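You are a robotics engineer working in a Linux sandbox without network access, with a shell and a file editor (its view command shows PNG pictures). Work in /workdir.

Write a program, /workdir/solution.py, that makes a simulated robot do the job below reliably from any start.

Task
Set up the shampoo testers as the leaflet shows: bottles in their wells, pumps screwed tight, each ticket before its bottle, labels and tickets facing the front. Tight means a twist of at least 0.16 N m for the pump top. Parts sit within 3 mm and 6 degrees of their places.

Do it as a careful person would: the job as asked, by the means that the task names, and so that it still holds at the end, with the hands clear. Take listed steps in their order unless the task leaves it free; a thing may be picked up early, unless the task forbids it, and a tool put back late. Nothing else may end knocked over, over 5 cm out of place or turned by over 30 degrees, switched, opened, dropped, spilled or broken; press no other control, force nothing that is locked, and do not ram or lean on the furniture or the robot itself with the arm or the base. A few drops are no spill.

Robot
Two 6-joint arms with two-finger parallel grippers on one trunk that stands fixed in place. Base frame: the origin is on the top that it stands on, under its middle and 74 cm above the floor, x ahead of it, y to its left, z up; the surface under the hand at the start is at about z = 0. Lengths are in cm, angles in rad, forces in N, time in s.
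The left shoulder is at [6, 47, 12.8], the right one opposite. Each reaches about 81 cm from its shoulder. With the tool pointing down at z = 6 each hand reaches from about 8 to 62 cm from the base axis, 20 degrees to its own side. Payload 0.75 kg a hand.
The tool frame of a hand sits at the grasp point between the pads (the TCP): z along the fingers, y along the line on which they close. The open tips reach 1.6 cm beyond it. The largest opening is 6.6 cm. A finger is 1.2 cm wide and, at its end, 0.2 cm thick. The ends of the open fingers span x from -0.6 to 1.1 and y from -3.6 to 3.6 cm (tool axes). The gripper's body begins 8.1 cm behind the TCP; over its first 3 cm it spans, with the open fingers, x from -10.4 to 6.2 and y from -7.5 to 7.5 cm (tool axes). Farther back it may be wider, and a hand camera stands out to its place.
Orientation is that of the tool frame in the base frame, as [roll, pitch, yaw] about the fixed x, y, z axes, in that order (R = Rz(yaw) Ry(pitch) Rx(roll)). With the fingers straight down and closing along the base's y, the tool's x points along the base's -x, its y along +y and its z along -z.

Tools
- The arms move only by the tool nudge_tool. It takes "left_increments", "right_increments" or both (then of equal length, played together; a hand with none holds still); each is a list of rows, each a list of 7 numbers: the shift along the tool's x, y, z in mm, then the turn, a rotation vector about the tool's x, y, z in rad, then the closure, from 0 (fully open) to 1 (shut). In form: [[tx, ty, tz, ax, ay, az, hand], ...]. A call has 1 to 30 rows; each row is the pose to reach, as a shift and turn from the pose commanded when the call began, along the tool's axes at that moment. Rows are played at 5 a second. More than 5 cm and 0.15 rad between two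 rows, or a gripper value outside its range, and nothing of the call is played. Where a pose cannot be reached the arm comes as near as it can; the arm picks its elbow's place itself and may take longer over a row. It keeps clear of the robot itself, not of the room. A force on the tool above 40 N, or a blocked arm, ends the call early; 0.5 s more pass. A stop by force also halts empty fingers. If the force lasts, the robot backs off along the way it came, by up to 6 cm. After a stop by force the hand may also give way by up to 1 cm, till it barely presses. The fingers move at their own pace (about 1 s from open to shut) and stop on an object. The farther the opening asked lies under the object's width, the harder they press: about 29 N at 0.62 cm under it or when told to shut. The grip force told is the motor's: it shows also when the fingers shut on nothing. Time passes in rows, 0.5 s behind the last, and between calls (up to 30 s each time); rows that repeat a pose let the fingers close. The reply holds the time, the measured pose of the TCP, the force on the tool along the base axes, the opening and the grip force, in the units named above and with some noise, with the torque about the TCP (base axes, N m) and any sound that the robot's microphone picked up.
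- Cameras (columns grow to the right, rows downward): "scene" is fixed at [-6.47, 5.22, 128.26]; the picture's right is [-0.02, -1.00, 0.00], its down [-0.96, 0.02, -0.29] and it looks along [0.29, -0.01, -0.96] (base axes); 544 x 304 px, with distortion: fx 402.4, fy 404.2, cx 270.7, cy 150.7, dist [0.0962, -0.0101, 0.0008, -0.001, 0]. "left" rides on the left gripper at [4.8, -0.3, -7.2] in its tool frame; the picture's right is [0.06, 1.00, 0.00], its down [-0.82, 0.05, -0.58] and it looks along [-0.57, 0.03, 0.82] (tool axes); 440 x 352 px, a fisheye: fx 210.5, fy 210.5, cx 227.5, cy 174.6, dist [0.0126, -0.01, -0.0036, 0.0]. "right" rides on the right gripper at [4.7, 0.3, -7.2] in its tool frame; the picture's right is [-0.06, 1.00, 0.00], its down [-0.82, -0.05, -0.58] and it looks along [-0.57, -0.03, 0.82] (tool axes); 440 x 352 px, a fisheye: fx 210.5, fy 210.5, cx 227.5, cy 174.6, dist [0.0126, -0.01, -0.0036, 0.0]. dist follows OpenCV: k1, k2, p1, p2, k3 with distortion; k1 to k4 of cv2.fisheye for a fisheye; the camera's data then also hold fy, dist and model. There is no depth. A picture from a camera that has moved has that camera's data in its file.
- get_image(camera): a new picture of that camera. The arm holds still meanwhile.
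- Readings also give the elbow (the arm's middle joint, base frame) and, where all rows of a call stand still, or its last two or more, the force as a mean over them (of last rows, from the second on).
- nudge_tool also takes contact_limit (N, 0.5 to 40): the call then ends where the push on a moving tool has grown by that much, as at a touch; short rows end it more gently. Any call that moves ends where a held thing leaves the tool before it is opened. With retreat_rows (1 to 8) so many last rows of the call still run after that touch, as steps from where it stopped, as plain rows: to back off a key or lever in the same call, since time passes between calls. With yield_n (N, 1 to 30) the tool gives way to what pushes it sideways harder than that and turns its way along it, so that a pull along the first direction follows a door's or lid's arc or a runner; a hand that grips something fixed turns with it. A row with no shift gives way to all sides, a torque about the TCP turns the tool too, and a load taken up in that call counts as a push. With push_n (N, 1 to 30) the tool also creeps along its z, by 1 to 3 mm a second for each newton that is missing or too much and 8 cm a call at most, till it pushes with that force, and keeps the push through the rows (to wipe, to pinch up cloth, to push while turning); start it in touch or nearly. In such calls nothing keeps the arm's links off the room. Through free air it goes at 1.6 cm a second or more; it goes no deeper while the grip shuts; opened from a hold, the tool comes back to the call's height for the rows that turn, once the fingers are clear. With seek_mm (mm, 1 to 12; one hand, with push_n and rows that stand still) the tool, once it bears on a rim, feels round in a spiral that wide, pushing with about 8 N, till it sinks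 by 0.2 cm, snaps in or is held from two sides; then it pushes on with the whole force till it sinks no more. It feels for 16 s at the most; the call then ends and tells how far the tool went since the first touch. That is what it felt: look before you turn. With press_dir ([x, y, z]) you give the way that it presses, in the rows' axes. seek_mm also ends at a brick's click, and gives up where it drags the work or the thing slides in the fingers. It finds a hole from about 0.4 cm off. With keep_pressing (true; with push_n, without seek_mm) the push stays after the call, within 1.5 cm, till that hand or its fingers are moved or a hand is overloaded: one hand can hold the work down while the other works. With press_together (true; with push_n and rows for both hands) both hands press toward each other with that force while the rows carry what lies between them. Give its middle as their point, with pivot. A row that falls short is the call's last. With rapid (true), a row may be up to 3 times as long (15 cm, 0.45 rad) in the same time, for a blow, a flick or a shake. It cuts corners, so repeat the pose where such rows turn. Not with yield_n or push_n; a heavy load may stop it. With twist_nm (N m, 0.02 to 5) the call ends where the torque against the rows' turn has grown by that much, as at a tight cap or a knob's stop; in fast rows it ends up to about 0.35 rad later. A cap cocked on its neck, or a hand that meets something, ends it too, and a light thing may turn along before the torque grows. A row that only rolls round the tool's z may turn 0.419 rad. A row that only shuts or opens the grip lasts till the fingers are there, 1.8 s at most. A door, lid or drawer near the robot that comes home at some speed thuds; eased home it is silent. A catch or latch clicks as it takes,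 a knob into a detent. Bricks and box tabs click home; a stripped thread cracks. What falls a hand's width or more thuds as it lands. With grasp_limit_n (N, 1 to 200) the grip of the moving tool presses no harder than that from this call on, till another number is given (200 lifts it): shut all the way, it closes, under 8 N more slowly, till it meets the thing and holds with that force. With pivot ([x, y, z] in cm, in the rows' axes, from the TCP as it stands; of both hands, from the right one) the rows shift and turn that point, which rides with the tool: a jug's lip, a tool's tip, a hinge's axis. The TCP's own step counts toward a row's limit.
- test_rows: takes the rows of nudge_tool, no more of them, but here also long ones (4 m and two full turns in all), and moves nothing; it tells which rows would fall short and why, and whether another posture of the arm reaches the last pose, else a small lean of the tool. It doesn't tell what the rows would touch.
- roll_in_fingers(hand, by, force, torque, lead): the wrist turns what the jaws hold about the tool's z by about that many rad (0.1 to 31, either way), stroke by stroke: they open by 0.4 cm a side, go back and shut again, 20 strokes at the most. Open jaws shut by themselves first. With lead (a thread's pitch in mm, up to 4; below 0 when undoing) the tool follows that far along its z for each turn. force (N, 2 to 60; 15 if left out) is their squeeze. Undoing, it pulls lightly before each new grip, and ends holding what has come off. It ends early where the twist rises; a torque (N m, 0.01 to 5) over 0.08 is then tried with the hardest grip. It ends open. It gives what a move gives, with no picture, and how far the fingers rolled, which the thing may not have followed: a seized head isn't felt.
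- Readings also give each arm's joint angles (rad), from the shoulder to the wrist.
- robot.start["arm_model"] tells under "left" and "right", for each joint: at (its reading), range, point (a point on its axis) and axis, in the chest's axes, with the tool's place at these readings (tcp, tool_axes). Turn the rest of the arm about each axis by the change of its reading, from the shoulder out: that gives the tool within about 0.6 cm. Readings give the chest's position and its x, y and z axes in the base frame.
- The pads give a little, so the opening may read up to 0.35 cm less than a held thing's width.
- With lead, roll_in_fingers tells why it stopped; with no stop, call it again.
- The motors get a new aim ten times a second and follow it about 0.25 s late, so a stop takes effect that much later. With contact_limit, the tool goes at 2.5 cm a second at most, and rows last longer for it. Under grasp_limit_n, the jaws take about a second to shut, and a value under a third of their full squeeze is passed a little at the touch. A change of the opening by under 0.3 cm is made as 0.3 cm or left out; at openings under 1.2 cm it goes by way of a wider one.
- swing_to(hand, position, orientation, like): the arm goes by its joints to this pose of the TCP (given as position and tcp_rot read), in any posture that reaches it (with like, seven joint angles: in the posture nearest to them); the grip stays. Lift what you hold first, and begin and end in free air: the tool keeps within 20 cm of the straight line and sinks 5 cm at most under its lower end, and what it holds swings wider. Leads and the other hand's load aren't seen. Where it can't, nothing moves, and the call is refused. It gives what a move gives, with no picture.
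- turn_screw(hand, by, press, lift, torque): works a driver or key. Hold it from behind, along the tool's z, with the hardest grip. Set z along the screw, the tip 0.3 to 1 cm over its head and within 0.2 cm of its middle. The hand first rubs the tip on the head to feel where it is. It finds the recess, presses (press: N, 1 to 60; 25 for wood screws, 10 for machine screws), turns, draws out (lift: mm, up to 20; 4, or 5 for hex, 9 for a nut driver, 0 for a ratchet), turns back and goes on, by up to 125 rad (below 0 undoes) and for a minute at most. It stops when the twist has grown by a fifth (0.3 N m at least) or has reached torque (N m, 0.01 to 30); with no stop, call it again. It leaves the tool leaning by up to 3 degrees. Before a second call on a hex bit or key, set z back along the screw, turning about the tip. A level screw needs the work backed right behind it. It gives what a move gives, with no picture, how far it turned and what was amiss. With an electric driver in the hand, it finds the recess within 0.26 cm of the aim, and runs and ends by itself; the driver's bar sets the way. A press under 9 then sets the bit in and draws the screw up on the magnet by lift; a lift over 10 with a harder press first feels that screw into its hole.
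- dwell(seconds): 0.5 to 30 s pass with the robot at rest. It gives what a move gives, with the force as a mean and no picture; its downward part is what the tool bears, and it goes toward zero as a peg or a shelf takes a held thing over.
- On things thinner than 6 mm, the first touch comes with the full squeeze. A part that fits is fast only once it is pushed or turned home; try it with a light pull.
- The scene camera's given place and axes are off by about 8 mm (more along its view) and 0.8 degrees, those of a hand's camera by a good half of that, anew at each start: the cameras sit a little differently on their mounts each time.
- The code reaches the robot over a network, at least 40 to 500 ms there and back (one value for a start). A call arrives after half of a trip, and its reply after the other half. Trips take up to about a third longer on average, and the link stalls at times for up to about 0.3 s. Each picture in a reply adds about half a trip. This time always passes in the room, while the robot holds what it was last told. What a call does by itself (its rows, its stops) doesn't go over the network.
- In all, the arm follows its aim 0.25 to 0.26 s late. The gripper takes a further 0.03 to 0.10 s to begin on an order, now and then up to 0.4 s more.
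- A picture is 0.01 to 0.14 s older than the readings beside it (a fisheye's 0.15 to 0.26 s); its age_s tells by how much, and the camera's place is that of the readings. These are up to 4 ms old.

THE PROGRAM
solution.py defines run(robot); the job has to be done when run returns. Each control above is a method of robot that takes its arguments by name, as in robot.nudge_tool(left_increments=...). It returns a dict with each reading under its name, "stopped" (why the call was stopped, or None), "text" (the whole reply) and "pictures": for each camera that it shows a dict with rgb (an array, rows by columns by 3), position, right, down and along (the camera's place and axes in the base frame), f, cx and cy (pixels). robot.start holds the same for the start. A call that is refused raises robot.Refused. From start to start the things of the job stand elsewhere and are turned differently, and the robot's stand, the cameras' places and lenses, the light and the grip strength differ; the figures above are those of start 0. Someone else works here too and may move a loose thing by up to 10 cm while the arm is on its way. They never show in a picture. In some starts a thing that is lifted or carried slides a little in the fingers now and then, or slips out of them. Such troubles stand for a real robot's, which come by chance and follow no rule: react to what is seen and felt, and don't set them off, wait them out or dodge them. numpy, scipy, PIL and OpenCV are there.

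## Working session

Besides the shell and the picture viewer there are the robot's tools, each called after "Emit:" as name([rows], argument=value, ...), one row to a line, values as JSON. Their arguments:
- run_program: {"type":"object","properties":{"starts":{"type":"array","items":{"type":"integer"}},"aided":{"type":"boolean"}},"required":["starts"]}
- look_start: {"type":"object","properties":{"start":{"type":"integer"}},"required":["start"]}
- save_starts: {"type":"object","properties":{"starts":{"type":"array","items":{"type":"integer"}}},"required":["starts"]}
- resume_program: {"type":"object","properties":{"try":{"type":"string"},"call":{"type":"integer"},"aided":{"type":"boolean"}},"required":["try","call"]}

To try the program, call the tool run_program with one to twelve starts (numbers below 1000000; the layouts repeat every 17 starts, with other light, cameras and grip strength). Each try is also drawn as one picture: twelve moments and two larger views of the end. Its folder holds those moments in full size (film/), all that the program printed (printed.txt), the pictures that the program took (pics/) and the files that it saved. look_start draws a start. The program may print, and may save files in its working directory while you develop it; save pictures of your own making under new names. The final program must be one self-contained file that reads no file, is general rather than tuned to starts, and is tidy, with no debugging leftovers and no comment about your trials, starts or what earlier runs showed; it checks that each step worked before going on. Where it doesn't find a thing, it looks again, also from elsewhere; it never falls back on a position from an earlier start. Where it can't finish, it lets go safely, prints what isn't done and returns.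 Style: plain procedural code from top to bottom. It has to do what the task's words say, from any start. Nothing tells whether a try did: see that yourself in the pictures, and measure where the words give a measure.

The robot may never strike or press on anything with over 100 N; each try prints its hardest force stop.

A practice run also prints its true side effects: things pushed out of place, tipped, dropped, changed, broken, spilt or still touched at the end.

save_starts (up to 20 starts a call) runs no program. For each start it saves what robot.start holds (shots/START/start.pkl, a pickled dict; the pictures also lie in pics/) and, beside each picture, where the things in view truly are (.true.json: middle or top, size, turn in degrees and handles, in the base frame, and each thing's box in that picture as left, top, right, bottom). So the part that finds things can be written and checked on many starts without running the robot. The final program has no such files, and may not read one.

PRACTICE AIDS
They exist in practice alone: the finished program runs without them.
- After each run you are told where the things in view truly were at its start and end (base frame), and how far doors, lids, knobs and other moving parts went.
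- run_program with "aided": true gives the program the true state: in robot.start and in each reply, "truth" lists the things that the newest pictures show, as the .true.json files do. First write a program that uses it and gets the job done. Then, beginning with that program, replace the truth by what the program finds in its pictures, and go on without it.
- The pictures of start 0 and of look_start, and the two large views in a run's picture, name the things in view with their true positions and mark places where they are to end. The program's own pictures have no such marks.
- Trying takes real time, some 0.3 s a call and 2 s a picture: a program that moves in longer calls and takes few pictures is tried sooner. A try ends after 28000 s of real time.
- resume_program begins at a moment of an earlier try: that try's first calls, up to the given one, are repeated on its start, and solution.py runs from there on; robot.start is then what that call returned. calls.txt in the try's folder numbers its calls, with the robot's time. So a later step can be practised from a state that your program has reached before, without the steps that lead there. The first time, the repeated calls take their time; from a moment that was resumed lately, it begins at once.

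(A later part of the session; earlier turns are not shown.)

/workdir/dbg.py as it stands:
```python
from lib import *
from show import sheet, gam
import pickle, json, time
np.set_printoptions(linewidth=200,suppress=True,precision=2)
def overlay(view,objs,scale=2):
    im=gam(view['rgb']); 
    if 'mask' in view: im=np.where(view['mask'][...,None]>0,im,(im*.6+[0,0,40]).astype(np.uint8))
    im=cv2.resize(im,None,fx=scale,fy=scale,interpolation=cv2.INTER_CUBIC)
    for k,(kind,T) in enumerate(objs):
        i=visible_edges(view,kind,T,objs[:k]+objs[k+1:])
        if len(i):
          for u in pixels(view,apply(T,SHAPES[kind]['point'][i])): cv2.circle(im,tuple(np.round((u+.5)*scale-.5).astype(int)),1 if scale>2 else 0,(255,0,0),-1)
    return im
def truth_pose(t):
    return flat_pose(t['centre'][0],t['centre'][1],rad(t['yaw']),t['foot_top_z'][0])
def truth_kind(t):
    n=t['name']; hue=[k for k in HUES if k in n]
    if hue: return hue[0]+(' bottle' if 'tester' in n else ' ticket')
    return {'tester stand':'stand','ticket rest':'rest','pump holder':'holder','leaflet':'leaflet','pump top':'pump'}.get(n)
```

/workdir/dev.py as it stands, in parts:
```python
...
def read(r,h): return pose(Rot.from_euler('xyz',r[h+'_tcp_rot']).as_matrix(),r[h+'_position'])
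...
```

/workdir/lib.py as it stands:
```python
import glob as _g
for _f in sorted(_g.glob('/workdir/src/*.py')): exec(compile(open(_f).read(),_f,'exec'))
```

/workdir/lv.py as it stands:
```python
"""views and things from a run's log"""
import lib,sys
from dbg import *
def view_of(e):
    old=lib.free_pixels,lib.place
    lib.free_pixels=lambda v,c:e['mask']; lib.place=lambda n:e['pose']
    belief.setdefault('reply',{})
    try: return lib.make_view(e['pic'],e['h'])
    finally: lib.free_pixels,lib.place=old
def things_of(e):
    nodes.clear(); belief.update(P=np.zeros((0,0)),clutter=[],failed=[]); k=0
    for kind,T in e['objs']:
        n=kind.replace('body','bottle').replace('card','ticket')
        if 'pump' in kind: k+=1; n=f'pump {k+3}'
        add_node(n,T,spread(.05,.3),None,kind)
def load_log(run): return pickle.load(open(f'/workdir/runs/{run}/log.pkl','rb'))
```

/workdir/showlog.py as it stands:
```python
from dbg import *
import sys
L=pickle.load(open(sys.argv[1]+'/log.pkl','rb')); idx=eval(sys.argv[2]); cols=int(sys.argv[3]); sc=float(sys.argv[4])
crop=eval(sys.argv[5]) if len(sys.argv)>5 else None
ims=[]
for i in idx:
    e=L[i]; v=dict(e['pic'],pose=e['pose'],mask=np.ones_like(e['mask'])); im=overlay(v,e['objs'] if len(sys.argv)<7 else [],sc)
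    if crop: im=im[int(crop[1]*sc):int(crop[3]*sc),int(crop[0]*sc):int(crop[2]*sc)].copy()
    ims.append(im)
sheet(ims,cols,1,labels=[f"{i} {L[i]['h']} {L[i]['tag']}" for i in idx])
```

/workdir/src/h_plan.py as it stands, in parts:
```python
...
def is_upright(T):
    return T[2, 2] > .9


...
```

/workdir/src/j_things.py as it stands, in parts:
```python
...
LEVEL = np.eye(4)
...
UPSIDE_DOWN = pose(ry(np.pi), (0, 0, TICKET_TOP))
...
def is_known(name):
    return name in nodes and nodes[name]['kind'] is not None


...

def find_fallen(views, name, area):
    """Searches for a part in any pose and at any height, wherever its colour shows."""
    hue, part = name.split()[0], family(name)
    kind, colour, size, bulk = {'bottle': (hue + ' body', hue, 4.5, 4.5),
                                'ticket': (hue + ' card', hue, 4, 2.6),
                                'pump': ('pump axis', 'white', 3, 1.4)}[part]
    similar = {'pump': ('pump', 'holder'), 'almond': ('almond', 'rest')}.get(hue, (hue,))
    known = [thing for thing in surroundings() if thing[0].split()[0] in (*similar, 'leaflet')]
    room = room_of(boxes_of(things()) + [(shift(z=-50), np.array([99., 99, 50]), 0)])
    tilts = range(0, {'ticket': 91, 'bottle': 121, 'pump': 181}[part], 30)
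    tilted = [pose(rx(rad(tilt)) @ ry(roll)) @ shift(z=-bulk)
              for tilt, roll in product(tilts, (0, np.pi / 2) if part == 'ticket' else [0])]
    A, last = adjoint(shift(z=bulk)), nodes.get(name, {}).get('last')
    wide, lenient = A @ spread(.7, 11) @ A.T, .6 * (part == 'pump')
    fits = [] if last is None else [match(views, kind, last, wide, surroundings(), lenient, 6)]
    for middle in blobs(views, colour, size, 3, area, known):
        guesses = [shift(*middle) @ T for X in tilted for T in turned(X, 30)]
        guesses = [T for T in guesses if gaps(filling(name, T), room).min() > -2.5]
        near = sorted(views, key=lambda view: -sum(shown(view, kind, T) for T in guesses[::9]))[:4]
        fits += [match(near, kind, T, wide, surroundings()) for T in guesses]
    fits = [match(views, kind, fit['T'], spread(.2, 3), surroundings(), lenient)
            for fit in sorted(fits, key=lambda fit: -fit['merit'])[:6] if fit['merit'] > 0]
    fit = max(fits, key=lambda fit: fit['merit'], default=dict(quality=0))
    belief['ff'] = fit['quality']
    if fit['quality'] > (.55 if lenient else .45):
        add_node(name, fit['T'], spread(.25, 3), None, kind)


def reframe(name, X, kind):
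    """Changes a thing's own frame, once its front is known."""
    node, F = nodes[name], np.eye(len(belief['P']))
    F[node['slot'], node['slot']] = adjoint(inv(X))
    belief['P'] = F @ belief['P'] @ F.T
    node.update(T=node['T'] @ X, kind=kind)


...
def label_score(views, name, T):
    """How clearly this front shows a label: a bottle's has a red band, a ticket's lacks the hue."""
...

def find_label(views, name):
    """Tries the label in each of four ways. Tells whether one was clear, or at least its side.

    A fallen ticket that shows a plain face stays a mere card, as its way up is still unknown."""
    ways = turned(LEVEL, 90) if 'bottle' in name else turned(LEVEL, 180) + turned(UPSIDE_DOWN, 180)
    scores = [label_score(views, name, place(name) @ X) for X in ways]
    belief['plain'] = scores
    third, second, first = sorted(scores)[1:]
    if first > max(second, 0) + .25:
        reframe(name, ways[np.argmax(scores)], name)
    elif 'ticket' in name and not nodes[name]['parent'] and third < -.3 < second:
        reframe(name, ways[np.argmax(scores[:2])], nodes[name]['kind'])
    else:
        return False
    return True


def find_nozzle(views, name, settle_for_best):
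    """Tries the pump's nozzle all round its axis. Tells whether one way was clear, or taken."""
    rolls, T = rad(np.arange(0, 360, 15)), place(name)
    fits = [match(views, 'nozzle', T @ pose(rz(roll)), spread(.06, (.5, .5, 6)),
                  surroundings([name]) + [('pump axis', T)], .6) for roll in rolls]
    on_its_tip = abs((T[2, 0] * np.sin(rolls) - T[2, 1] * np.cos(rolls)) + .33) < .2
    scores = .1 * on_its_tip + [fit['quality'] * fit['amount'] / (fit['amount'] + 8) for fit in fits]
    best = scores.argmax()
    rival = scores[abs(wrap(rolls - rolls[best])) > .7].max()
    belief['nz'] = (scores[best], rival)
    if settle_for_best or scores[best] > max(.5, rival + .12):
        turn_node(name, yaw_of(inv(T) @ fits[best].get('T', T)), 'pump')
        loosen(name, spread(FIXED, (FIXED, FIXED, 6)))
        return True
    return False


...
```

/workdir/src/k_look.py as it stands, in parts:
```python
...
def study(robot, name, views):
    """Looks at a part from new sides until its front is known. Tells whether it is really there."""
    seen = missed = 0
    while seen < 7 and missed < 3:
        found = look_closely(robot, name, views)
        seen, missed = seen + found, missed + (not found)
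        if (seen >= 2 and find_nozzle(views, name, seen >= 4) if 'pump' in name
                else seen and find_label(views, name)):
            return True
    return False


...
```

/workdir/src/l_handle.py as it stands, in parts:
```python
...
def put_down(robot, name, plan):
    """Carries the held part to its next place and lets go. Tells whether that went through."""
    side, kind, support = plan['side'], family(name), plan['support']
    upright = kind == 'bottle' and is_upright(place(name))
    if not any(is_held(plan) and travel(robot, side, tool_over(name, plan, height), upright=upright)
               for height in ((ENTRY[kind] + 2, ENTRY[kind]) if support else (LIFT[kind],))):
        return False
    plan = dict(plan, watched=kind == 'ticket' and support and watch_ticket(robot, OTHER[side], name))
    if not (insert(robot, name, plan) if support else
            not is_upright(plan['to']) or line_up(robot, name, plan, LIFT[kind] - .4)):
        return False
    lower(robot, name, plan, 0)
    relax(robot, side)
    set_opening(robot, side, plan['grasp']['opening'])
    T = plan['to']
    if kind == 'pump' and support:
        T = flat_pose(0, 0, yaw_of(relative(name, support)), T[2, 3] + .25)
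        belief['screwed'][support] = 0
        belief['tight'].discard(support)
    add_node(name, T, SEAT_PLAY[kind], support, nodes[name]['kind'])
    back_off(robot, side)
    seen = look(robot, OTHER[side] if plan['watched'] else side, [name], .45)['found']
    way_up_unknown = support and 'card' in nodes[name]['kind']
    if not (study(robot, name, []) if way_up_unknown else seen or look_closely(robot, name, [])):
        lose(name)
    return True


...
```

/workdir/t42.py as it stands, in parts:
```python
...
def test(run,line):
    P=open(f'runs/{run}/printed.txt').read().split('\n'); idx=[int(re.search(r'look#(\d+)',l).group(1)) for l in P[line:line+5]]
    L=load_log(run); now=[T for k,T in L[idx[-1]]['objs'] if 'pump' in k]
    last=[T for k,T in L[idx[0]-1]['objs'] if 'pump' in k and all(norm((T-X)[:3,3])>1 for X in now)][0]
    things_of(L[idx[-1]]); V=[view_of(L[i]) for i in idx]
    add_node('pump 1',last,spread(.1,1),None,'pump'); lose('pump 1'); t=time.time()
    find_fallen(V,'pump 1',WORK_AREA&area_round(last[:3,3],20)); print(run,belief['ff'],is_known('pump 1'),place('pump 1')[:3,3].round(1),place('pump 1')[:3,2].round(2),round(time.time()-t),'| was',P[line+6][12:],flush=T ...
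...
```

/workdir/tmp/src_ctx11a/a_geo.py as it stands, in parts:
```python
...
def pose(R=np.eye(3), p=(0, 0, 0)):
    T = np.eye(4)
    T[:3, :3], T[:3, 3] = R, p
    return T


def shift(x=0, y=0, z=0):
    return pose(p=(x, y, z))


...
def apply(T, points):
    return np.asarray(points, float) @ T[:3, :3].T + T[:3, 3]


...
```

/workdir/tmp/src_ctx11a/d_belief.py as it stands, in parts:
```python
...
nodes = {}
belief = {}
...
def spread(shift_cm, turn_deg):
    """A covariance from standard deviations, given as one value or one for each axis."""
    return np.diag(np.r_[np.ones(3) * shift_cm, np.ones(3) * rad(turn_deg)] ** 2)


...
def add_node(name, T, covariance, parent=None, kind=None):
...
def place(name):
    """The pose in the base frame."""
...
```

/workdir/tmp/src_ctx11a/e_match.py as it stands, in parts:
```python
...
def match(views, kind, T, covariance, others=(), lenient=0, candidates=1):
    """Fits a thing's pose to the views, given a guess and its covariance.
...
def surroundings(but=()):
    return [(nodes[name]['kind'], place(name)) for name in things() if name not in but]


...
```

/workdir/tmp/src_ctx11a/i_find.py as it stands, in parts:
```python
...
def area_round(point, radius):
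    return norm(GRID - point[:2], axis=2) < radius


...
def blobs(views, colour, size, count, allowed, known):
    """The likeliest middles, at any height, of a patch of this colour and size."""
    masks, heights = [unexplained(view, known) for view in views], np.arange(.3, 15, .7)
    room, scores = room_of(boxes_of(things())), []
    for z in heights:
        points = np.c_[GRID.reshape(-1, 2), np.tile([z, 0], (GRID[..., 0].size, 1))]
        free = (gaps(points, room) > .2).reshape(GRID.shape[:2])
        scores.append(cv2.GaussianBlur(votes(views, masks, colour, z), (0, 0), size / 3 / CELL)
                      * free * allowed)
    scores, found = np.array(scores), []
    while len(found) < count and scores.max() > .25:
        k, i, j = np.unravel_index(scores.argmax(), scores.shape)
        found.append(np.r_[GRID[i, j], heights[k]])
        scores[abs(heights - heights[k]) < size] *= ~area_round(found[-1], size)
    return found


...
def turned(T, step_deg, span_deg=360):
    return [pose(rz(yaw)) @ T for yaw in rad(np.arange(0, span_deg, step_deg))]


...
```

```bash
cd /workdir && python showlog.py runs/059_start140 "[56,57,58,59,60]" 3 1.3 && cat > t50.py <<'E'
from lv import *
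import sys,pickle
np.set_printoptions(precision=2,suppress=True)
L=load_log('059_start140'); es=L[56:61]; things_of(es[-1]); views=[view_of(e) for e in es]
S=place('stand')
T=S@shift(.92,-6.85,2.5)@pose(rx(rad(-15)))@shift(z=-2.6)
for a in (-15,15):
    T=S@shift(.92,-6.85,2.5)@pose(rx(rad(a)))@shift(z=-2.6)
    f=match(views,'olive card',T,spread(.2,4),surroundings()); print(a,f['quality'],f['amount'],f['merit'],(inv(S)@f['T'])[:3,2:].T)
known=[t for t in surroundings() if t[0].split()[0] in ('olive','leaflet')]
area=WORK_AREA&area_round(T[:3,3],20)
print([apply(inv(S),b) for b in blobs(views,'olive',4,3,area,known)])
print([apply(inv(S),b) for b in blobs(views,'olive',4,3,area,[])])
E
python t50.py
```

```text
-15 0.7901332826915388 143.59895748103045 0.7099836604223375 [[-0.    0.26  0.97]
 [ 0.95 -7.3   0.13]]
15 0.6890421644880199 77.13910952148126 0.5355802703866847 [[-0.   -0.03  1.  ]
 [ 0.92 -5.84 -0.04]]
[]
[array([ 1.29,  0.84, 10.8 ]), array([-2.66,  2.03,  8.  ]), array([2.81, 1.27, 6.6 ])]
```

View /workdir/tmp/a.png

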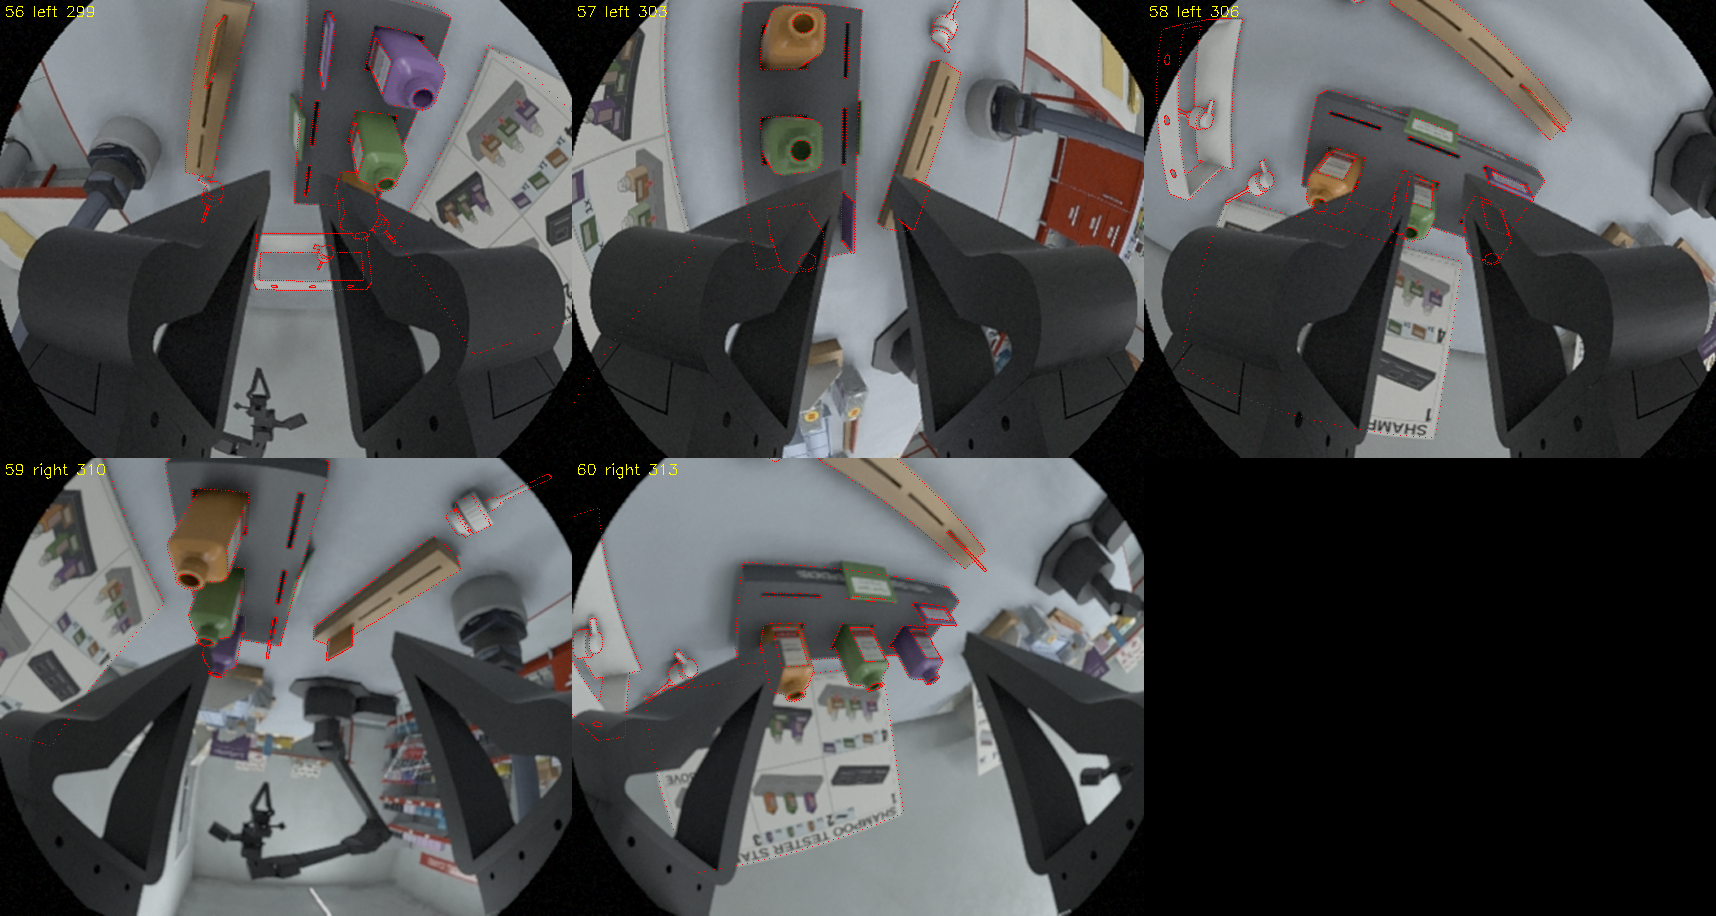

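```bash
cd /workdir && sed -i 's/while len(found) < count and scores.max() > .25:/while len(found) < count and scores.max() > .05:/' src/i_find.py && cat > t50.py <<'E'
from lv import *
import sys,pickle,re,time
np.set_printoptions(precision=2,suppress=True)
for run in ('059_start140','059_start138','059_start141'):
    txt=open(f'runs/{run}/printed.txt').read(); txt=txt[txt.index('DROP olive ticket'):]; print(txt[:110]); txt=txt[:txt.index('find_fallen')]
    idx=[int(i) for i in re.findall(r'look#(\d+)',txt)][-5:]
    L=load_log(run); es=[L[i] for i in idx]; things_of(es[-1]); views=[view_of(e) for e in es]
    S=place('stand'); area=WORK_AREA&area_round(apply(S,[1,-7,0]),20)
    known=[t for t in surroundings() if t[0].split()[0] in ('olive','leaflet')]
    print([apply(inv(S),b) for b in blobs(views,'olive',4,3,area,known)])
    t=time.time(); lib.find_fallen(views,'olive ticket',area); print(belief['ff'],time.time()-t)
    if is_known('olive ticket'): X=inv(S)@place('olive ticket'); print(apply(X,[0,0,2.6]),X[:3,2])
E
python t50.py
```

```text
DROP olive ticket from [ 1.07 -6.84  5.49] to [ 0.92 -6.85  2.5 ] tilt 15 yaw -87.0
 293   655    go_to failed
[array([ 0.94, -6.65,  0.3 ]), array([ 2.4 , -7.72,  4.5 ]), array([-1.01, -5.56,  4.5 ])]
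0.7896067868183839 38.252901792526245
[ 0.94 -6.61  2.66] [-0.    0.26  0.97]
DROP olive ticket from [ 0.02 -6.89  5.49] to [ 0.21 -7.57  2.6 ] tilt 6 yaw -84.0
 430   853    go_to failed 
[array([ 0.83, -7.17,  3.1 ]), array([-1.46, -0.59, 10.8 ]), array([  4.66, -12.3 ,  12.2 ])]
0.7044234704956084 44.00771379470825
[ 0.3  -6.66  2.74] [-0.01  0.11  0.99]
DROP olive ticket from [ 1.92 -9.85  4.94] to [  2.81 -10.16   2.6 ] tilt 0 yaw -88.0
 342   723    go_to fail
[array([-0.42, -0.96, 11.5 ]), array([ 2.24, -9.97,  3.8 ]), array([  3.11, -14.15,   0.3 ])]
0.5748570881159807 41.984185457229614
[ 2.55 -9.96  2.81] [0.02 0.01 1.  ]
```

```bash
cd /workdir && cp -r src tmp/src_ctx12a && python - <<'E'
import re
p='src/j_things.py'; s=open(p).read()
a=s.index('def find_label'); b=s.index('def find_nozzle')
s=s[:a]+'''def find_label(views, name, settle_for_best):
    """Tries the label in each way that it may face. Tells whether one of them could be chosen.

    A fallen part that shows only plain faces keeps its plain shape until its label has been seen."""
    T, kind, ways = place(name), nodes[name]['kind'], turned(LEVEL, 90 if 'bottle' in name else 180)
    if 'ticket' in name and name in belief['fallen']:
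        ways += turned(UPSIDE_DOWN, 180)
    scores = [label_score(views, name, T @ X) for X in ways]
    belief['plain'] = scores
    ranked = sorted(scores, reverse=True)
    if ranked[0] > ranked[1] + .25 and (ranked[0] > .25 or len(ways) == 2):
        reframe(name, ways[np.argmax(scores)], name)
    elif 'ticket' in name and not nodes[name]['parent'] and ranked[-2] < -.3 < ranked[1]:
        reframe(name, ways[np.argmax(scores[:2])], kind)
    elif 'bottle' in name and settle_for_best and not is_upright(T):
        reframe(name, max(ways, key=lambda X: (T @ X)[2, 1]), kind)
    else:
        return False
    return True


'''+s[b:]
s=s.replace("""        add_node(name, fit['T'], spread(.25, 3), None, kind)
""","""        add_node(name, fit['T'], spread(.25, 3), None, kind)
        belief['fallen'].add(name)
""")
open(p,'w').write(s)
p='src/k_look.py'; s=open(p).read()
s=s.replace("else seen and find_label(views, name)):","else seen and find_label(views, name, seen >= 4)):")
open(p,'w').write(s)
p='src/l_handle.py'; s=open(p).read()
s=s.replace("""    way_up_unknown = support and 'card' in nodes[name]['kind']
    if not (study(robot, name, []) if way_up_unknown else""","""    label_unseen = support and nodes[name]['kind'].endswith(('body', 'card'))
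    if not (study(robot, name, []) if label_unseen else""")
open(p,'w').write(s)
E
grep -n "tight=" src/*.py harness.py; sed -n 120,200p harness.py; cat src/d_belief.py
```

```text
src/d_belief.py:148:    belief.update(P=np.zeros((0, 0)), clutter=[], failed=[], screwed={}, tight=set(),
harness.py:76:    n,a,b,c,extra=pickle.load(open(path,'rb')); nodes.clear(); nodes.update(a); belief.clear(); belief.update(b); hands.clear(); hands.update(c); [h.setdefault('emptied',False) for h in hands.values()]; [belief.setdefault(k,v) for k,v in dict(failed=[],screwed={},tight=set()).items()]; robot.n=n; return extra
    for t in robot.truth or []:
        k=truth_kind(t)
        if k=='pump': pumps.append(t)
        elif k: T[k]=t
    if 'stand' not in T: return
    B=inv(flat_pose(*T['stand']['centre'][:2],rad(T['stand']['yaw']))); ok=True; out=[]
    for k,h in enumerate(('fig','olive','almond')):
        for part,goal in ((' bottle',[(k-1)*9.5,1.75,6.1]),(' ticket',[(k-1)*9.5,-4.65,4.2])):
            t=T.get(h+part)
            if not t: ok=False; out.append(h+part+' unseen'); continue
            d=norm(apply(B,t['centre'])-goal); y=(t['yaw']-T['stand']['yaw']+180)%360-180
            good=d<.33 and abs(y)<5.5 and t['tilt']<5.5; ok&=good; out.append(f"{h[0]}{part[1]} {d:.1f}/{y:.0f}/{t['tilt']}"+'!'*(not good))
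        top=[p['foot_top_z'][1] for p in pumps if norm(apply(B,p['centre'])[:2]-[(k-1)*9.5,1.75])<1.3]
        good=bool(top) and 13.2<top[0]<13.46; ok&=good; out.append(f"{h[0]}p {top[0] if top else None}"+'!'*(not good))
    print('VERDICT','OK' if ok else 'FAIL',f"{belief['reply']['clock']:.0f}s {robot.n} calls",' '.join(out))
def main(robot,f,n=0):
    robot=Counter(robot,n)
    try: f(robot)
    except Exception: traceback.print_exc(file=__import__('sys').stdout)
    try: verdict(robot)
    finally: save(); print('\n'*1500)

def auto_checkpoint(name):
    f=getattr(lib,name)
    def g(robot,*a,**k):
        pickle.dump((robot.n,nodes,belief,hands,{}),open(f'cp_{robot.n}.pkl','wb')); return f(robot,*a,**k)
    setattr(lib,name,g)
for n in ('put_in_place','tighten','move'): auto_checkpoint(n)
def resume(path):
    def f(robot):
        restore(robot,path); say('resumed',lib.do_steps(robot,dict(fig=-9.5,olive=0,almond=9.5)))
        for side in MIRROR: park(robot,side)
    return f
def tickets_only(path):
    def f(robot):
        restore(robot,path)
        for rnd in range(2):
            for k,h in enumerate(HUES): say('->',lib.put_in_place(robot,h+' ticket','stand',[shift((k-1)*9.5,SLOT_Y,SLOT_FLOOR)]))
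            if not rnd: lib.inspect(robot)
        for side in MIRROR: park(robot,side)
    return f
trace('watch_ticket',False)

_lal=lib.look_at_load; _snap=lib.snapshot
def snap_(robot,camera): S['view']=_snap(robot,camera); return S['view']
lib.snapshot=snap_
def lal_(robot,name,plan):
    r=_lal(robot,name,plan)
    if plan['watched']:
        v=S['view']; LOG.append(dict(h=v['camera'],pic={k:v[k] for k in('rgb','f','fy','cx','cy','dist','model')},pose=v['pose'],tag=str(robot.n),objs=surroundings(),mask=v['mask'])); X=relative(name,'stand')
        say(f'look#{len(LOG)-1} W',*v.get('log',[]),f"est[{X[0,3]:.2f} {X[1,3]:.2f} {X[2,3]:.2f} yaw{np.degrees(yaw_of(X)):.0f} tilt{np.degrees(np.arccos(min(X[2,2],1))):.0f}] "+true_rel(name))
    return r
lib.look_at_load=lal_

_oo=lib.offset_of
def oo_(name,plan):
    import inspect as insp
    r=_oo(name,plan)
    if insp.stack()[1].function=='dip_in': say('dip',place(plan['support'])[:3,:3].T@r,'Fz',belief['reply'][plan['side']+'_force'][2])
    return r
lib.offset_of=oo_
trace('seat_pump'); trace('locate',False); trace('confirm',False)
_fl=lib.find_label
def fl_(views,name):
    r=_fl(views,name); say('find_label',name,np.array(belief['plain']),'ok' if r else 'unclear'); return r
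lib.find_label=fl_


# ---------------------------------------------------------------- what the robot believes
# Hands, cameras and things form a tree of poses, kept up to date by one Kalman filter. It also
# learns how far the joints' readings and the cameras' mounts are off.

nodes = {}
belief = {}
FIXED = 1e-4


def spread(shift_cm, turn_deg):
    """A covariance from standard deviations, given as one value or one for each axis."""
    return np.diag(np.r_[np.ones(3) * shift_cm, np.ones(3) * rad(turn_deg)] ** 2)


def loose_on_top(name_or_pose, shift_cm, turn_deg):
    """The covariance, in its own frame, of a thing that may slide and turn on a level top."""
    T = place(name_or_pose) if isinstance(name_or_pose, str) else name_or_pose
    A = adjoint(pose(T[:3, :3].T))
    return A @ spread((shift_cm, shift_cm, FIXED), (FIXED, FIXED, turn_deg)) @ A.T


def add_node(name, T, covariance, parent=None, kind=None):
    if name not in nodes:
        first = len(belief['P'])
        belief['P'] = np.pad(belief['P'], (0, 6))
        nodes[name] = dict(slot=slice(first, first + 6))
    node, P = nodes[name], belief['P']
    node.update(T=T, parent=parent, kind=kind)
    P[node['slot']], P[:, node['slot']] = 0, 0
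    P[node['slot'], node['slot']] = covariance


def forget(name):
    if name in nodes:
        nodes[name]['kind'] = None


def things():
    return [name for name, node in nodes.items() if node['kind']]


def true_joints(side):
    node = nodes[side + ' arm']
    return node['read'] + node['offsets']


def place(name):
    """The pose in the base frame."""
    if name is None:
        return np.eye(4)
    node = nodes[name]
    if 'offsets' in node:
        return forward(node['side'], true_joints(node['side']))
    return place(node['parent']) @ node['T']


def relative(name, to):
    return inv(place(to)) @ place(name)


def sensitivity(name):
    """How the pose in the base frame follows each number of the filter."""
    if name is None:
        return np.zeros((6, len(belief['P'])))
    node = nodes[name]
    S = sensitivity(node['parent'])
    if 'offsets' in node:
        _, axes, points = links(node['side'], true_joints(node['side']))
        S[:, node['slot']] = np.c_[np.cross(points, axes), axes].T
    else:
        S[:, node['slot']] = adjoint(place(name))
    return S


def relative_sensitivity(name, to):
    return inv(adjoint(place(name))) @ (sensitivity(name) - sensitivity(to))


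def uncertainty(name, to=None):
    B = relative_sensitivity(name, to)
    return B @ belief['P'] @ B.T + 1e-12 * np.eye(6)


def loosen(name, covariance):
    slot = nodes[name]['slot']
    belief['P'][slot, slot] += covariance


def attach(name, parent, covariance):
    """From now on the thing moves with this parent."""
    node, F = nodes[name], np.eye(len(belief['P']))
    F[node['slot']] = relative_sensitivity(name, parent)
    node.update(T=relative(name, parent), parent=parent)
    belief['P'] = F @ belief['P'] @ F.T
    loosen(name, covariance)


def accept(name, to, T, covariance):
    """Takes in a better pose T of one node in the frame of another, with its covariance."""
    B, before = relative_sensitivity(name, to), uncertainty(name, to)
    gain = belief['P'] @ B.T @ inv(before)
    for _ in range(3):
        change = gain @ pose_step(inv(relative(name, to)) @ T)
        for node in nodes.values():
            if 'offsets' in node:
                node['offsets'] = node['offsets'] + change[node['slot']]
            else:
                node['T'] = node['T'] @ step_pose(change[node['slot']])
    P = belief['P'] - gain @ (before - covariance) @ gain.T
    belief['P'] = (P + P.T) / 2


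HAND_PLAY = spread(0.05, 0.12)


def reading(reply, side):
    R = Rotation.from_euler('xyz', reply[side + '_tcp_rot']).as_matrix()
    return pose(R, reply[side + '_position'])


def take_readings(reply):
    """Notes where the hands are now; a hand's own small play is new after a longer move."""
    belief['reply'] = reply
    for side in MIRROR:
        arm, hand, P = nodes[side + ' arm'], nodes[side], belief['P']
        before = place(side)
        joints = inverse(side, reading(reply, side))
        if np.isnan(joints[0]):
            joints = np.delete(reply[side + '_joint angles'], 2)
        arm.update(read=joints, opening=reply[side + '_opening'])
        distance, angle = apart(before, place(side))
        keep = 0.95 * np.exp(-distance / 8 - angle / 0.4)
        hand['T'] = step_pose(keep * pose_step(hand['T']))
        P[hand['slot']] *= keep
        P[:, hand['slot']] *= keep
        loosen(side, (1 - keep ** 2) * HAND_PLAY)


def camera_pose(picture):
    axes = np.array([picture['right'], picture['down'], picture['along']]).T
    return pose(Rotation.from_matrix(axes).as_matrix(), picture['position'])


def begin_belief(start):
    nodes.clear()
    belief.update(P=np.zeros((0, 0)), clutter=[], failed=[], screwed={}, tight=set(),
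                  random=np.random.default_rng(0))
    add_node('scene camera', camera_pose(start['pictures']['scene']), spread((.8, .8, 1.5), .8))
    for side in MIRROR:
        add_node(side + ' arm', None, np.diag(rad([.8, .5, .6, 2.2, 1.8, 2.6]) ** 2))
        nodes[side + ' arm'].update(side=side, offsets=np.zeros(6),
                                    read=np.delete(start[side + '_joint angles'], 2))
        add_node(side, np.eye(4), HAND_PLAY, side + ' arm')
        mount = inv(reading(start, side)) @ camera_pose(start['pictures'][side])
        add_node(side + ' camera', mount, spread((.3, .3, .7), .4), side)
    take_readings(start)
```

```bash
cd /workdir && cat src/f_room.py src/g_move.py src/c_arm.py src/a_geo.py; cat build.py
```

```text
# ---------------------------------------------------------------- free room and paths
# A path is a list of joint vectors. Obstacles are boxes with rounded upright edges.

ROBOT_BOXES = [(shift(*centre), np.array([r, r, height]), r) for centre, r, height in [
    ((0, 0, 0), 4.5, 120), ((0, 0, 0), 5.5, 5), ((6, 47, 0), 11, 2.5), ((6, -47, 0), 11, 2.5),
    ((6, 47, 0), 7, 8), ((6, -47, 0), 7, 8)]]
PARKED = {side: pose(DOWN, (20, -45 * MIRROR[side], 27)) for side in MIRROR}


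def room_of(boxes):
    frames, half, rounding = (np.array(column) for column in zip(*boxes))
    half[:, :2] -= rounding[:, None]
    return dict(back=inv(frames)[:, :3], half=half, rounding=rounding)


OWN_BASE = {side: room_of([(shift(*SHOULDER[side][:2]), [8.6, 8.6, 4.6], 8.6)]) for side in MIRROR}


def boxes_of(names):
    return [(place(name) @ local, half, r) for name in names
            for local, half, r in SHAPES[nodes[name]['kind']]['boxes']]


def obstacles(side, but=(), other_parked=True):
    """All that this arm could meet, but for the named things and what it holds itself."""
    boxes = ROBOT_BOXES + belief['clutter'] + boxes_of(
        name for name in things() if name not in but and nodes[name]['parent'] != side)
    other = OTHER[side]
    if other_parked:
        arm = arm_spheres(other, inverse(other, PARKED[other]), FULL_OPENING)[-14:]
    else:
        arm = arm_spheres(other, true_joints(other), nodes[other + ' arm']['opening'])
    return dict(room_of(boxes), arm=arm)


def gaps(spheres, room):
    """The distance of each sphere from the nearest box."""
    local = room['back'][:, :, :3] @ spheres[:, :3].T + room['back'][:, :, 3:]
    x, y, z = (abs(local) - room['half'][:, :, None]).transpose(1, 0, 2)
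    across = (np.hypot(np.maximum(x, 0), np.maximum(y, 0)) + np.minimum(np.maximum(x, y), 0)
              - room['rounding'][:, None])
    distance = (np.hypot(np.maximum(across, 0), np.maximum(z, 0))
                + np.minimum(np.maximum(across, z), 0))
    return distance.min(0) - spheres[:, 3]


FILLINGS = {
    'pump': np.array([[0, 0, z, .2] for z in np.linspace(TUBE_TIP + .2, -2, 8)]
                     + [[0, 0, -1, .46], [0, 0, .9, 1.55], [0, 0, 2.4, 1.15], [0, -2.6, 2.9, .35]]),
    'bottle': np.array([[x, y, z, 1] for x in (-1.16, 1.16) for y in (-1.16, 1.16)
                        for z in (1, 2.7, 4.4, 6, 7.6)] + [[0, 0, 9.4, 1.1]]),
    'ticket': np.array([[x, 0, z, .15] for x in np.linspace(-2.85, 2.85, 7)
                        for z in np.linspace(.15, 5.05, 6)])}


def family(name):
    return next(word for word in FILLINGS if word in name)


def filling(name, T):
    """Spheres that fill a part in this pose."""
    spheres = FILLINGS[family(name)]
    return np.c_[apply(T, spheres[:, :3]), spheres[:, 3]]


def load_of(side):
    return next((name for name in things() if nodes[name]['parent'] == side), None)


def load_spheres(side):
    """The held thing's spheres in the tool's frame, or None."""
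    name = load_of(side)
    return filling(name, nodes[name]['T']) if name else None


def sphere_gap(A, B):
    return (norm(A[:, None, :3] - B[:, :3], axis=2) - A[:, 3:] - B[:, 3]).min()


def clearance(side, q, opening, room, load=None):
    """The least gap round the arm. Fingertips and load may come close to the top."""
    spheres, tips = arm_spheres(side, q, opening), 2 * len(FINGER_SPHERES)
    least = min(gaps(spheres[:-10], OWN_BASE[side]).min() - 4.3,
                sphere_gap(spheres[:-10], spheres[-5:] * [1, 1, 1, 0]) - 6.2)
    spheres = np.delete(spheres, -5, 0)
    spheres[tips:, 3] += 0.4
    low = spheres[:, 2] - spheres[:, 3]
    least = min(least, 5 * low[:tips].min(), low[tips:].min(), sphere_gap(spheres, room['arm']) - 4)
    if load is not None:
        load = np.c_[apply(forward(side, q), load[:, :3]), load[:, 3]]
        least = min(least, (load[:, 2] - load[:, 3]).min() + 1)
        spheres = np.r_[spheres, load]
    return min(gaps(spheres, room).min(), least)


def within_range(path):
    """No joint gets out of its range, or farther out of it than it begins."""
    return min(joint_room(q) for q in path) >= min(0, joint_room(path[0]) - .01)


def path_is_clear(side, path, opening, room, load, margin):
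    """The margin is eased at an end of the path that lies nearer than that to something."""
    if not within_range(path):
        return False
    ends = [clearance(side, path[k], opening, room, load) for k in (0, -1)]
    lowest = min(forward(side, path[k])[2, 3] for k in (0, -1)) - .5
    for k in np.random.default_rng(0).permutation(len(path)):
        need = min(margin, ends[0] - .15 + .12 * k, ends[1] - .15 + .12 * (len(path) - 1 - k))
        if (clearance(side, path[k], opening, room, load) < need
                or forward(side, path[k])[2, 3] < min(lowest, 15)):
            return False
    return True


def joint_line(*postures):
    path = [postures[0]]
    for a, b in zip(postures, postures[1:]):
        path += list(np.linspace(a, b, 2 + int(abs((b - a) * [1, 1, .8, .5, .5, .3]).max() / .03)))[1:]
    return path


def straight(side, A, B):
    distance, angle = apart(A, B)
    return [inverse(side, between(A, B, s))
            for s in np.linspace(0, 1, 2 + int(max(distance / 1.2, angle / .08)))]


def is_smooth(path):
    path = np.array(path)
    return not np.isnan(path).any() and abs(np.diff(path, axis=0)).max() < .5


def level_carry(side, A, B, long_way):
    """A path on which the tool turns about the vertical alone, so that a load stays upright."""
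    angle = yaw_of(B @ inv(A))
    angle -= long_way * 2 * np.pi * np.sign(angle)
    end = pose(rz(angle) @ A[:3, :3], B[:3, 3])
    count = 2 + int(max(norm(B[:3, 3] - A[:3, 3]) / 1.5, abs(angle) / .08))
    return [inverse(side, pose(between(end, B, s)[:3, :3] @ end[:3, :3].T @ rz(s * angle) @ A[:3, :3],
                               A[:3, 3] + s * (B[:3, 3] - A[:3, 3])))
            for s in np.linspace(0, 1, count)]


def ways_out(side, q, rises):
    """Paths that lead away from a posture: up, back and up, or first sideways with these rises."""
    T = forward(side, q)
    inward = unit((SHOULDER[side] - T[:3, 3]) * [1, 1, 0])
    moves = [(T, height) for height in (4, 9, 15, 21)]
    if T[2, 2] > -.97:
        moves += [(T @ shift(z=-7), height) for height in (0, 7)]
    moves += [(shift(*rz(way) @ [7, 0, rise]) @ T, 15.5 - rise)
              for rise in rises for way in rad(np.arange(0, 360, 45))]
    paths = [[q]]
    for corner, height in moves:
        for lean in (0, .3, .7, 1.2):
            path = straight(side, T, corner)[:-1] + straight(
                side, corner, shift(*height * (lean * inward + [0, 0, 1])) @ corner)[1:]
            if is_smooth(path) and within_range(path):
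                paths.append(path)
                break
    return paths


def find_path(side, a, b, opening, room, load, upright, cramped=False):
    """A clear path between two postures, or None."""
    def crossings(p, q):
        if upright:
            return [level_carry(side, forward(side, p), forward(side, q), way) for way in (0, 1)]
        high = np.r_[(p[0] + q[0]) / 2, -.1, 1.45, 0, 1.5, (p[5] + q[5]) / 2]
        drawn_in = [np.r_[end[0], -.5, 1.6, 0, 1.2, end[5]] for end in (p, q)]
        return [joint_line(p, *vias, q) for vias in ([], [high], drawn_in)]

    rises = (0, 4, 10) if cramped else (1.5,) * int(load is not None and forward(side, a)[2, 3] < 7)
    pairs = sorted(product(ways_out(side, a, rises), ways_out(side, b, ())),
                   key=lambda pair: len(pair[0]) + len(pair[1]))
    for margin in (1.5, .75) if load is None else (2.5, 1.5, .75):
        for up, down in pairs:
            for across in crossings(up[-1], down[-1]):
                path = up[:-1] + across + down[-2::-1]
                if is_smooth(path) and path_is_clear(side, path, opening, room, load, margin):
                    return path
    return None


# ---------------------------------------------------------------- moving the arms
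# The joints are soft: each command is set off by the expected sag, and by the friction against
# the way in which a joint is driven. Friction and a bias are learnt from where the arm rests.

SAG = np.array([0, 3.2, 2.5, 20, 14, 0]) / 1000
FRICTION = np.array([4, 11, 9, 2.5, 3, 5.5]) / 1000
hands = {}


def begin_hands(start):
    for side in MIRROR:
        hands[side] = dict(command=reading(start, side), closure=0, way=np.zeros(6),
                           bias=np.zeros(6), friction=FRICTION, emptied=False)


def sag(side, q):
    T, axes, points = links(side, q)
    weights = [((points[1] + points[2]) / 2, .8, 2), (.55 * points[2] + .45 * points[3], .75, 4),
               (points[3] + 7 * T[:3, 2], .75, 6)]
    return SAG * sum(mass * .098 * (np.cross(centre - points, [0, 0, -1]) * axes).sum(1)
                     * (np.arange(6) < joints) for centre, mass, joints in weights)


def command_for(side, q):
    hand = hands[side]
    return forward(side, q - nodes[side + ' arm']['offsets'] - sag(side, q)
                   + hand['friction'] * hand['way'] + hand['bias'])


def note(reply):
    take_readings(reply)
    return reply


def send(robot, side, commands, **options):
    """Plays these commanded poses as rows, with more rows between those that lie far apart."""
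    hand, waiting = hands[side], list(commands)
    while waiting:
        back, rows = inv(hand['command']), []
        while waiting and len(rows) < 30:
            distance, angle = apart(hand['command'], waiting[0])
            if distance > 4.8 or angle > .145:
                waiting.insert(0, between(hand['command'], waiting[0], .5))
            else:
                hand['command'] = waiting.pop(0)
                step = pose_step(back @ hand['command'])
                rows.append([*(10 * step[:3]).tolist(), *step[3:].tolist(), hand['closure']])
        reply = note(robot.nudge_tool(**{side + '_increments': rows}, **options))
        if reply['stopped']:
            hand['emptied'] |= 'left the tool' in reply['stopped']
            get_in_step(robot, side)
            break
    return reply


def timed(side, path, speed):
    """Spreads a path over rows, starting and ending gently. The speed is in cm a row."""
    poses = [forward(side, q) for q in path]
    lengths = [max(distance, 32 * angle, 20 * abs(b - a).max(), 1e-6) for a, b, (distance, angle)
               in zip(path, path[1:], map(apart, poses, poses[1:]))]
    along = np.r_[0, np.cumsum(lengths)]
    count = int(np.ceil(along[-1] / speed)) + (2 if along[-1] > speed / 2 else 0)
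    pace = np.minimum(np.minimum(np.arange(count) + 1, count - np.arange(count)), 3) if count > 4 \
        else np.ones(count)
    marks = np.cumsum(pace) / pace.sum() * along[-1]
    return np.array([np.interp(marks, along, column) for column in np.array(path).T]).T


def play(robot, side, path, speed=3, driven=1, **options):
    hand, commands, last = hands[side], [], path[0]
    for q in timed(side, path, speed):
        hand['way'] = driven * np.where(abs(q - last) > 3e-4, np.sign(q - last), hand['way'])
        commands.append(command_for(side, q))
        last = q
    return send(robot, side, commands + commands[-1:] * 2, **options)


def joints_for(side, T):
    return inverse(side, T @ inv(nodes[side]['T']))


def settle(robot, side, T, tolerance=.12, tries=4):
    """Corrects the pose of a hand in free air. Returns how far off it is left.

    Only the joints that matter are driven; the others rest in the middle of their friction."""
    hand = hands[side]
    for attempt in range(tries + 1):
        now, H = true_joints(side), place(side)
        miss = np.r_[(T - H)[:3, 3], 8 * turn_of(T[:3, :3] @ H[:3, :3].T)]
        if norm(miss) < tolerance or attempt == tries:
            return norm(miss)
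        _, axes, points = links(side, now)
        J = np.c_[np.cross(axes, H[:3, 3] - points), 8 * axes].T
        step = np.linalg.solve(J.T @ J + 9 * np.eye(6), J.T @ miss)
        step *= abs(step) * norm(J, axis=0) > .25 * norm(miss)
        hand['way'] = np.sign(step)
        send(robot, side, [command_for(side, now + step)] * 3)
        short = np.clip(now + step - true_joints(side), -.008, .008)
        hand['friction'] = np.clip(hand['friction'] + .35 * short * hand['way'], FRICTION / 2,
                                   2 * FRICTION)
        hand['bias'] = np.clip(hand['bias'] + .35 * short, -.012, .012)


def get_in_step(robot, side):
    """Makes the commanded pose known again; the hand stays where it is."""
    hand = hands[side]
    hand.update(way=np.zeros(6), bias=np.zeros(6))
    for T in (command_for(side, true_joints(side)), reading(belief['reply'], side)):
        hand['command'] = T
        angles = Rotation.from_matrix(T[:3, :3]).as_euler('xyz')
        try:
            note(robot.swing_to(hand=side, position=T[:3, 3].tolist(), orientation=angles.tolist(),
                                like=list(belief['reply'][side + '_joint angles'])))
            return
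        except robot.Refused:
            continue


def relax(robot, side):
    """Takes the strain off a hand that presses on something."""
    play(robot, side, [true_joints(side)] * 2, driven=0)


def set_opening(robot, side, opening, **options):
    hands[side].update(closure=float(np.clip(1 - opening / FULL_OPENING, 0, 1)), emptied=False)
    return send(robot, side, [hands[side]['command']] * 2, **options)


def slide(robot, side, T, speed=1.5):
    """Moves the hand in a straight line, as far as the joints allow."""
    now = true_joints(side)
    path = straight(side, forward(side, now), T @ inv(nodes[side]['T']))[1:]
    allowed = takewhile(lambda q: joint_room(q) > -.13 and abs(q - now).max() < 2, path)
    play(robot, side, [now, now, *allowed], speed)


def reach(robot, side, T, tolerance):
    """Moves the hand a short way and corrects its pose. Tells whether nothing was in the way."""
    slide(robot, side, T, 1)
    if apart(place(side), T)[0] < 1.3 and settle(robot, side, T, tolerance, 5) < .5:
        return True
    get_in_step(robot, side)
    return False


def go_to(robot, side, T, upright=False, speed=3):
    """Moves the hand to a pose on a clear path. Tells whether it got there."""
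    goal = joints_for(side, T)
    if joint_room(goal) < 0:
        return False
    task = (side, true_joints(side), goal, nodes[side + ' arm']['opening'],
            obstacles(side, other_parked=False), load_spheres(side), upright)
    path = find_path(*task) or find_path(*task, cramped=True)
    hands[side]['bias'] = np.zeros(6)
    if path is None or play(robot, side, path, speed)['stopped']:
        return False
    if apart(place(side), T)[0] > 1.2:
        get_in_step(robot, side)
    return True


def park(robot, side):
    return (apart(place(side), PARKED[side])[0] < 4
            or go_to(robot, side, PARKED[side], speed=4))


def travel(robot, side, T, **options):
    """Only one arm is out at a time."""
    return park(robot, OTHER[side]) and go_to(robot, side, T, **options)


# ---------------------------------------------------------------- the arms' geometry
# Joints: waist, shoulder, elbow, forearm roll, wrist pitch, wrist roll. The left arm mirrors
# the right one. Only postures with the elbow up and a positive wrist pitch are used.

MIRROR = {'left': -1, 'right': 1}
OTHER = {'left': 'right', 'right': 'left'}
SHOULDER = {'left': np.array([6, 47, 12.8]), 'right': np.array([6, -47, 12.8])}
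UPPER_ARM, FOREARM, WRIST_TO_TCP, ELBOW_KINK = 30.594, 30.0, 19.98, 0.1974
JOINT_LOW = np.array([-1.0, -1.35, 0.38, -2.75, 0.22, -2.8])
JOINT_HIGH = np.array([2.2, 1.15, 2.9, 2.75, 2.1, 2.8])
FULL_OPENING = 6.6
DOWN = ry(np.pi)

# A finger from tip to root: z, half width along x, thickness along y.
FINGER = np.array([[1.6, .55, .25], [-1, 1.35, 1.3], [-4.3, 2.7, 2.45], [-5.6, 2.7, 2.6],
                   [-8, 2, 2.6]])
# Spheres (x, y, z, radius) that fill a finger, and the rest of the hand.
FINGER_SPHERES = np.array([[s * x, y, z, r] for s in (-1, 1) for x, y, z, r in [
    (.4, .12, 1.45, .17), (.48, .25, .85, .28), (.55, .42, .15, .42), (.68, .62, -.8, .62),
    (.95, .85, -2, .85), (1.3, 1.15, -3.5, 1.12), (1.5, 1.35, -5.2, 1.28), (.9, 1.4, -7, 1.3)]])
HAND_SPHERES = np.array(
    [[x, y, -9.1, 1.5] for x in (-.8, .8) for y in np.linspace(-6.3, 6.3, 7)]
    + [[5.2, 0, -7.7, 1.3], [3.3, 0, -8.7, .8], [-1, 0, -11.5, 3.5], [-6, 0, -12.5, 2],
       [-10.4, 0, -11.7, 3.3], [0, 0, -15.5, 4.8], [0, 0, -20, 5.2]])


def links(side, q):
    """The tool's pose, the joints' axes and a point on each axis."""
    m = MIRROR[side]
    waist = rz(m * q[0])
    elbow = SHOULDER[side] + UPPER_ARM * waist @ ry(q[1] + ELBOW_KINK)[:, 2]
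    forearm = waist @ ry(q[1] + q[2])
    wrist = elbow + FOREARM * forearm[:, 2]
    rolled = forearm @ rz(m * q[3])
    R = rolled @ ry(q[4]) @ rz(m * q[5])
    axes = np.array([[0, 0, m], waist[:, 1], waist[:, 1], m * forearm[:, 2], rolled[:, 1],
                     m * R[:, 2]])
    points = np.array([SHOULDER[side], SHOULDER[side], elbow, wrist, wrist, wrist])
    return pose(R, wrist + WRIST_TO_TCP * R[:, 2]), axes, points


def forward(side, q):
    return links(side, q)[0]


def inverse(side, T):
    """The joint angles for a pose of the tool; not-a-number where it is out of reach."""
    m = MIRROR[side]
    wrist = T[:3, 3] - WRIST_TO_TCP * T[:3, 2] - SHOULDER[side]
    cos = (wrist @ wrist - UPPER_ARM ** 2 - FOREARM ** 2) / (2 * UPPER_ARM * FOREARM)
    if abs(cos) > 1:
        return np.full(6, np.nan)
    bend, waist = np.arccos(cos), np.arctan2(wrist[1], wrist[0])
    lean = (np.arctan2(np.hypot(wrist[0], wrist[1]), wrist[2])
            - np.arctan2(FOREARM * np.sin(bend), UPPER_ARM + FOREARM * cos))
    M = (rz(waist) @ ry(lean + bend)).T @ T[:3, :3]
    return np.array([m * waist, lean - ELBOW_KINK, bend + ELBOW_KINK,
                     m * np.arctan2(M[1, 2], M[0, 2]), np.arccos(np.clip(M[2, 2], -1, 1)),
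                     m * np.arctan2(M[2, 1], -M[2, 0])])


def joint_room(q):
    """How far the nearest joint is from the end of its range; below 0 if out of reach."""
    return -1 if np.isnan(q[0]) else np.minimum(q - JOINT_LOW, JOINT_HIGH - q).min()


def hand_spheres(T, opening):
    """Spheres that fill the fingers and the rest of the hand, in this order."""
    finger = FINGER_SPHERES + [0, opening / 2, 0, 0]
    hand = np.concatenate([finger, finger * [1, -1, 1, 1], HAND_SPHERES])
    hand[:, :3] = apply(T, hand[:, :3])
    return hand


def arm_spheres(side, q, opening):
    T, _, points = links(side, q)
    along = np.arange(5)[:, None] / 5
    arm = np.concatenate([points[k] + along * (points[k + 1] - points[k]) for k in (2, 1)])
    radii = [6.5, 5, 3.5, 3.5, 4, 7, 4, 4, 4, 4.5]
    return np.concatenate([hand_spheres(T, opening), np.column_stack([arm, radii])])
from itertools import islice, permutations, product, takewhile

import cv2
import numpy as np
from scipy.spatial.transform import Rotation

inv = np.linalg.inv
norm = np.linalg.norm
rad = np.radians


# ---------------------------------------------------------------- poses

def rx(a):
    c, s = np.cos(a), np.sin(a)
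    return np.array([[1, 0, 0], [0, c, -s], [0, s, c]])


def ry(a):
    c, s = np.cos(a), np.sin(a)
    return np.array([[c, 0, s], [0, 1, 0], [-s, 0, c]])


def rz(a):
    c, s = np.cos(a), np.sin(a)
    return np.array([[c, -s, 0], [s, c, 0], [0, 0, 1]])


def pose(R=np.eye(3), p=(0, 0, 0)):
    T = np.eye(4)
    T[:3, :3], T[:3, 3] = R, p
    return T


def shift(x=0, y=0, z=0):
    return pose(p=(x, y, z))


def flat_pose(x, y, yaw, z=0):
    return pose(rz(yaw), (x, y, z))


def apply(T, points):
    return np.asarray(points, float) @ T[:3, :3].T + T[:3, 3]


def turn(vector):
    return cv2.Rodrigues(np.asarray(vector, float))[0]


def turn_of(R):
    return Rotation.from_matrix(R[:3, :3]).as_rotvec()


def yaw_of(T):
    return np.arctan2(T[1, 0], T[0, 0])


def wrap(a):
    return (a + np.pi) % (2 * np.pi) - np.pi


def unit(v):
    return v / (norm(v, axis=-1, keepdims=True) + 1e-12)


def step_pose(v):
    """The pose for six numbers: a shift and a rotation vector."""
    return pose(turn(v[3:]), v[:3])


def pose_step(T):
    return np.r_[T[:3, 3], turn_of(T)]


def adjoint(T):
    """Turns a small step in the frame T into one in the base frame."""
    A = np.zeros((6, 6))
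    A[:3, :3] = A[3:, 3:] = T[:3, :3]
    A[:3, 3:] = np.cross(T[:3, 3], T[:3, :3].T).T
    return A


def between(A, B, s):
    return pose(A[:3, :3] @ turn(s * turn_of(A[:3, :3].T @ B[:3, :3])),
                A[:3, 3] + s * (B[:3, 3] - A[:3, 3]))


def apart(A, B):
    """Distance and angle between two poses."""
    cos = (np.trace(A[:3, :3].T @ B[:3, :3]) - 1) / 2
    return norm(A[:3, 3] - B[:3, 3]), np.arccos(np.clip(cos, -1, 1))
import glob,re
head='''"""Sets up the shampoo testers: bottles into their wells, pumps screwed on, tickets into their slots.

Every thing is found by matching its shape to the pictures, and is looked at again before it is
gripped, while it is put in and afterwards. Lengths are in cm, angles in rad unless named degrees.
"""
'''
text=head+''.join(open(f).read() for f in sorted(glob.glob('/workdir/src/*.py')))
text=re.sub(r"^ *belief(\['(plain|tc|tq|pq|nz|lf|ff)'\] =|\.setdefault\('pq').*\n",'',text,flags=re.M)
open('/workdir/final.py','w').write(text); print(len(text.split('\n')),'lines, widest',max(map(len,text.split('\n'))))
```

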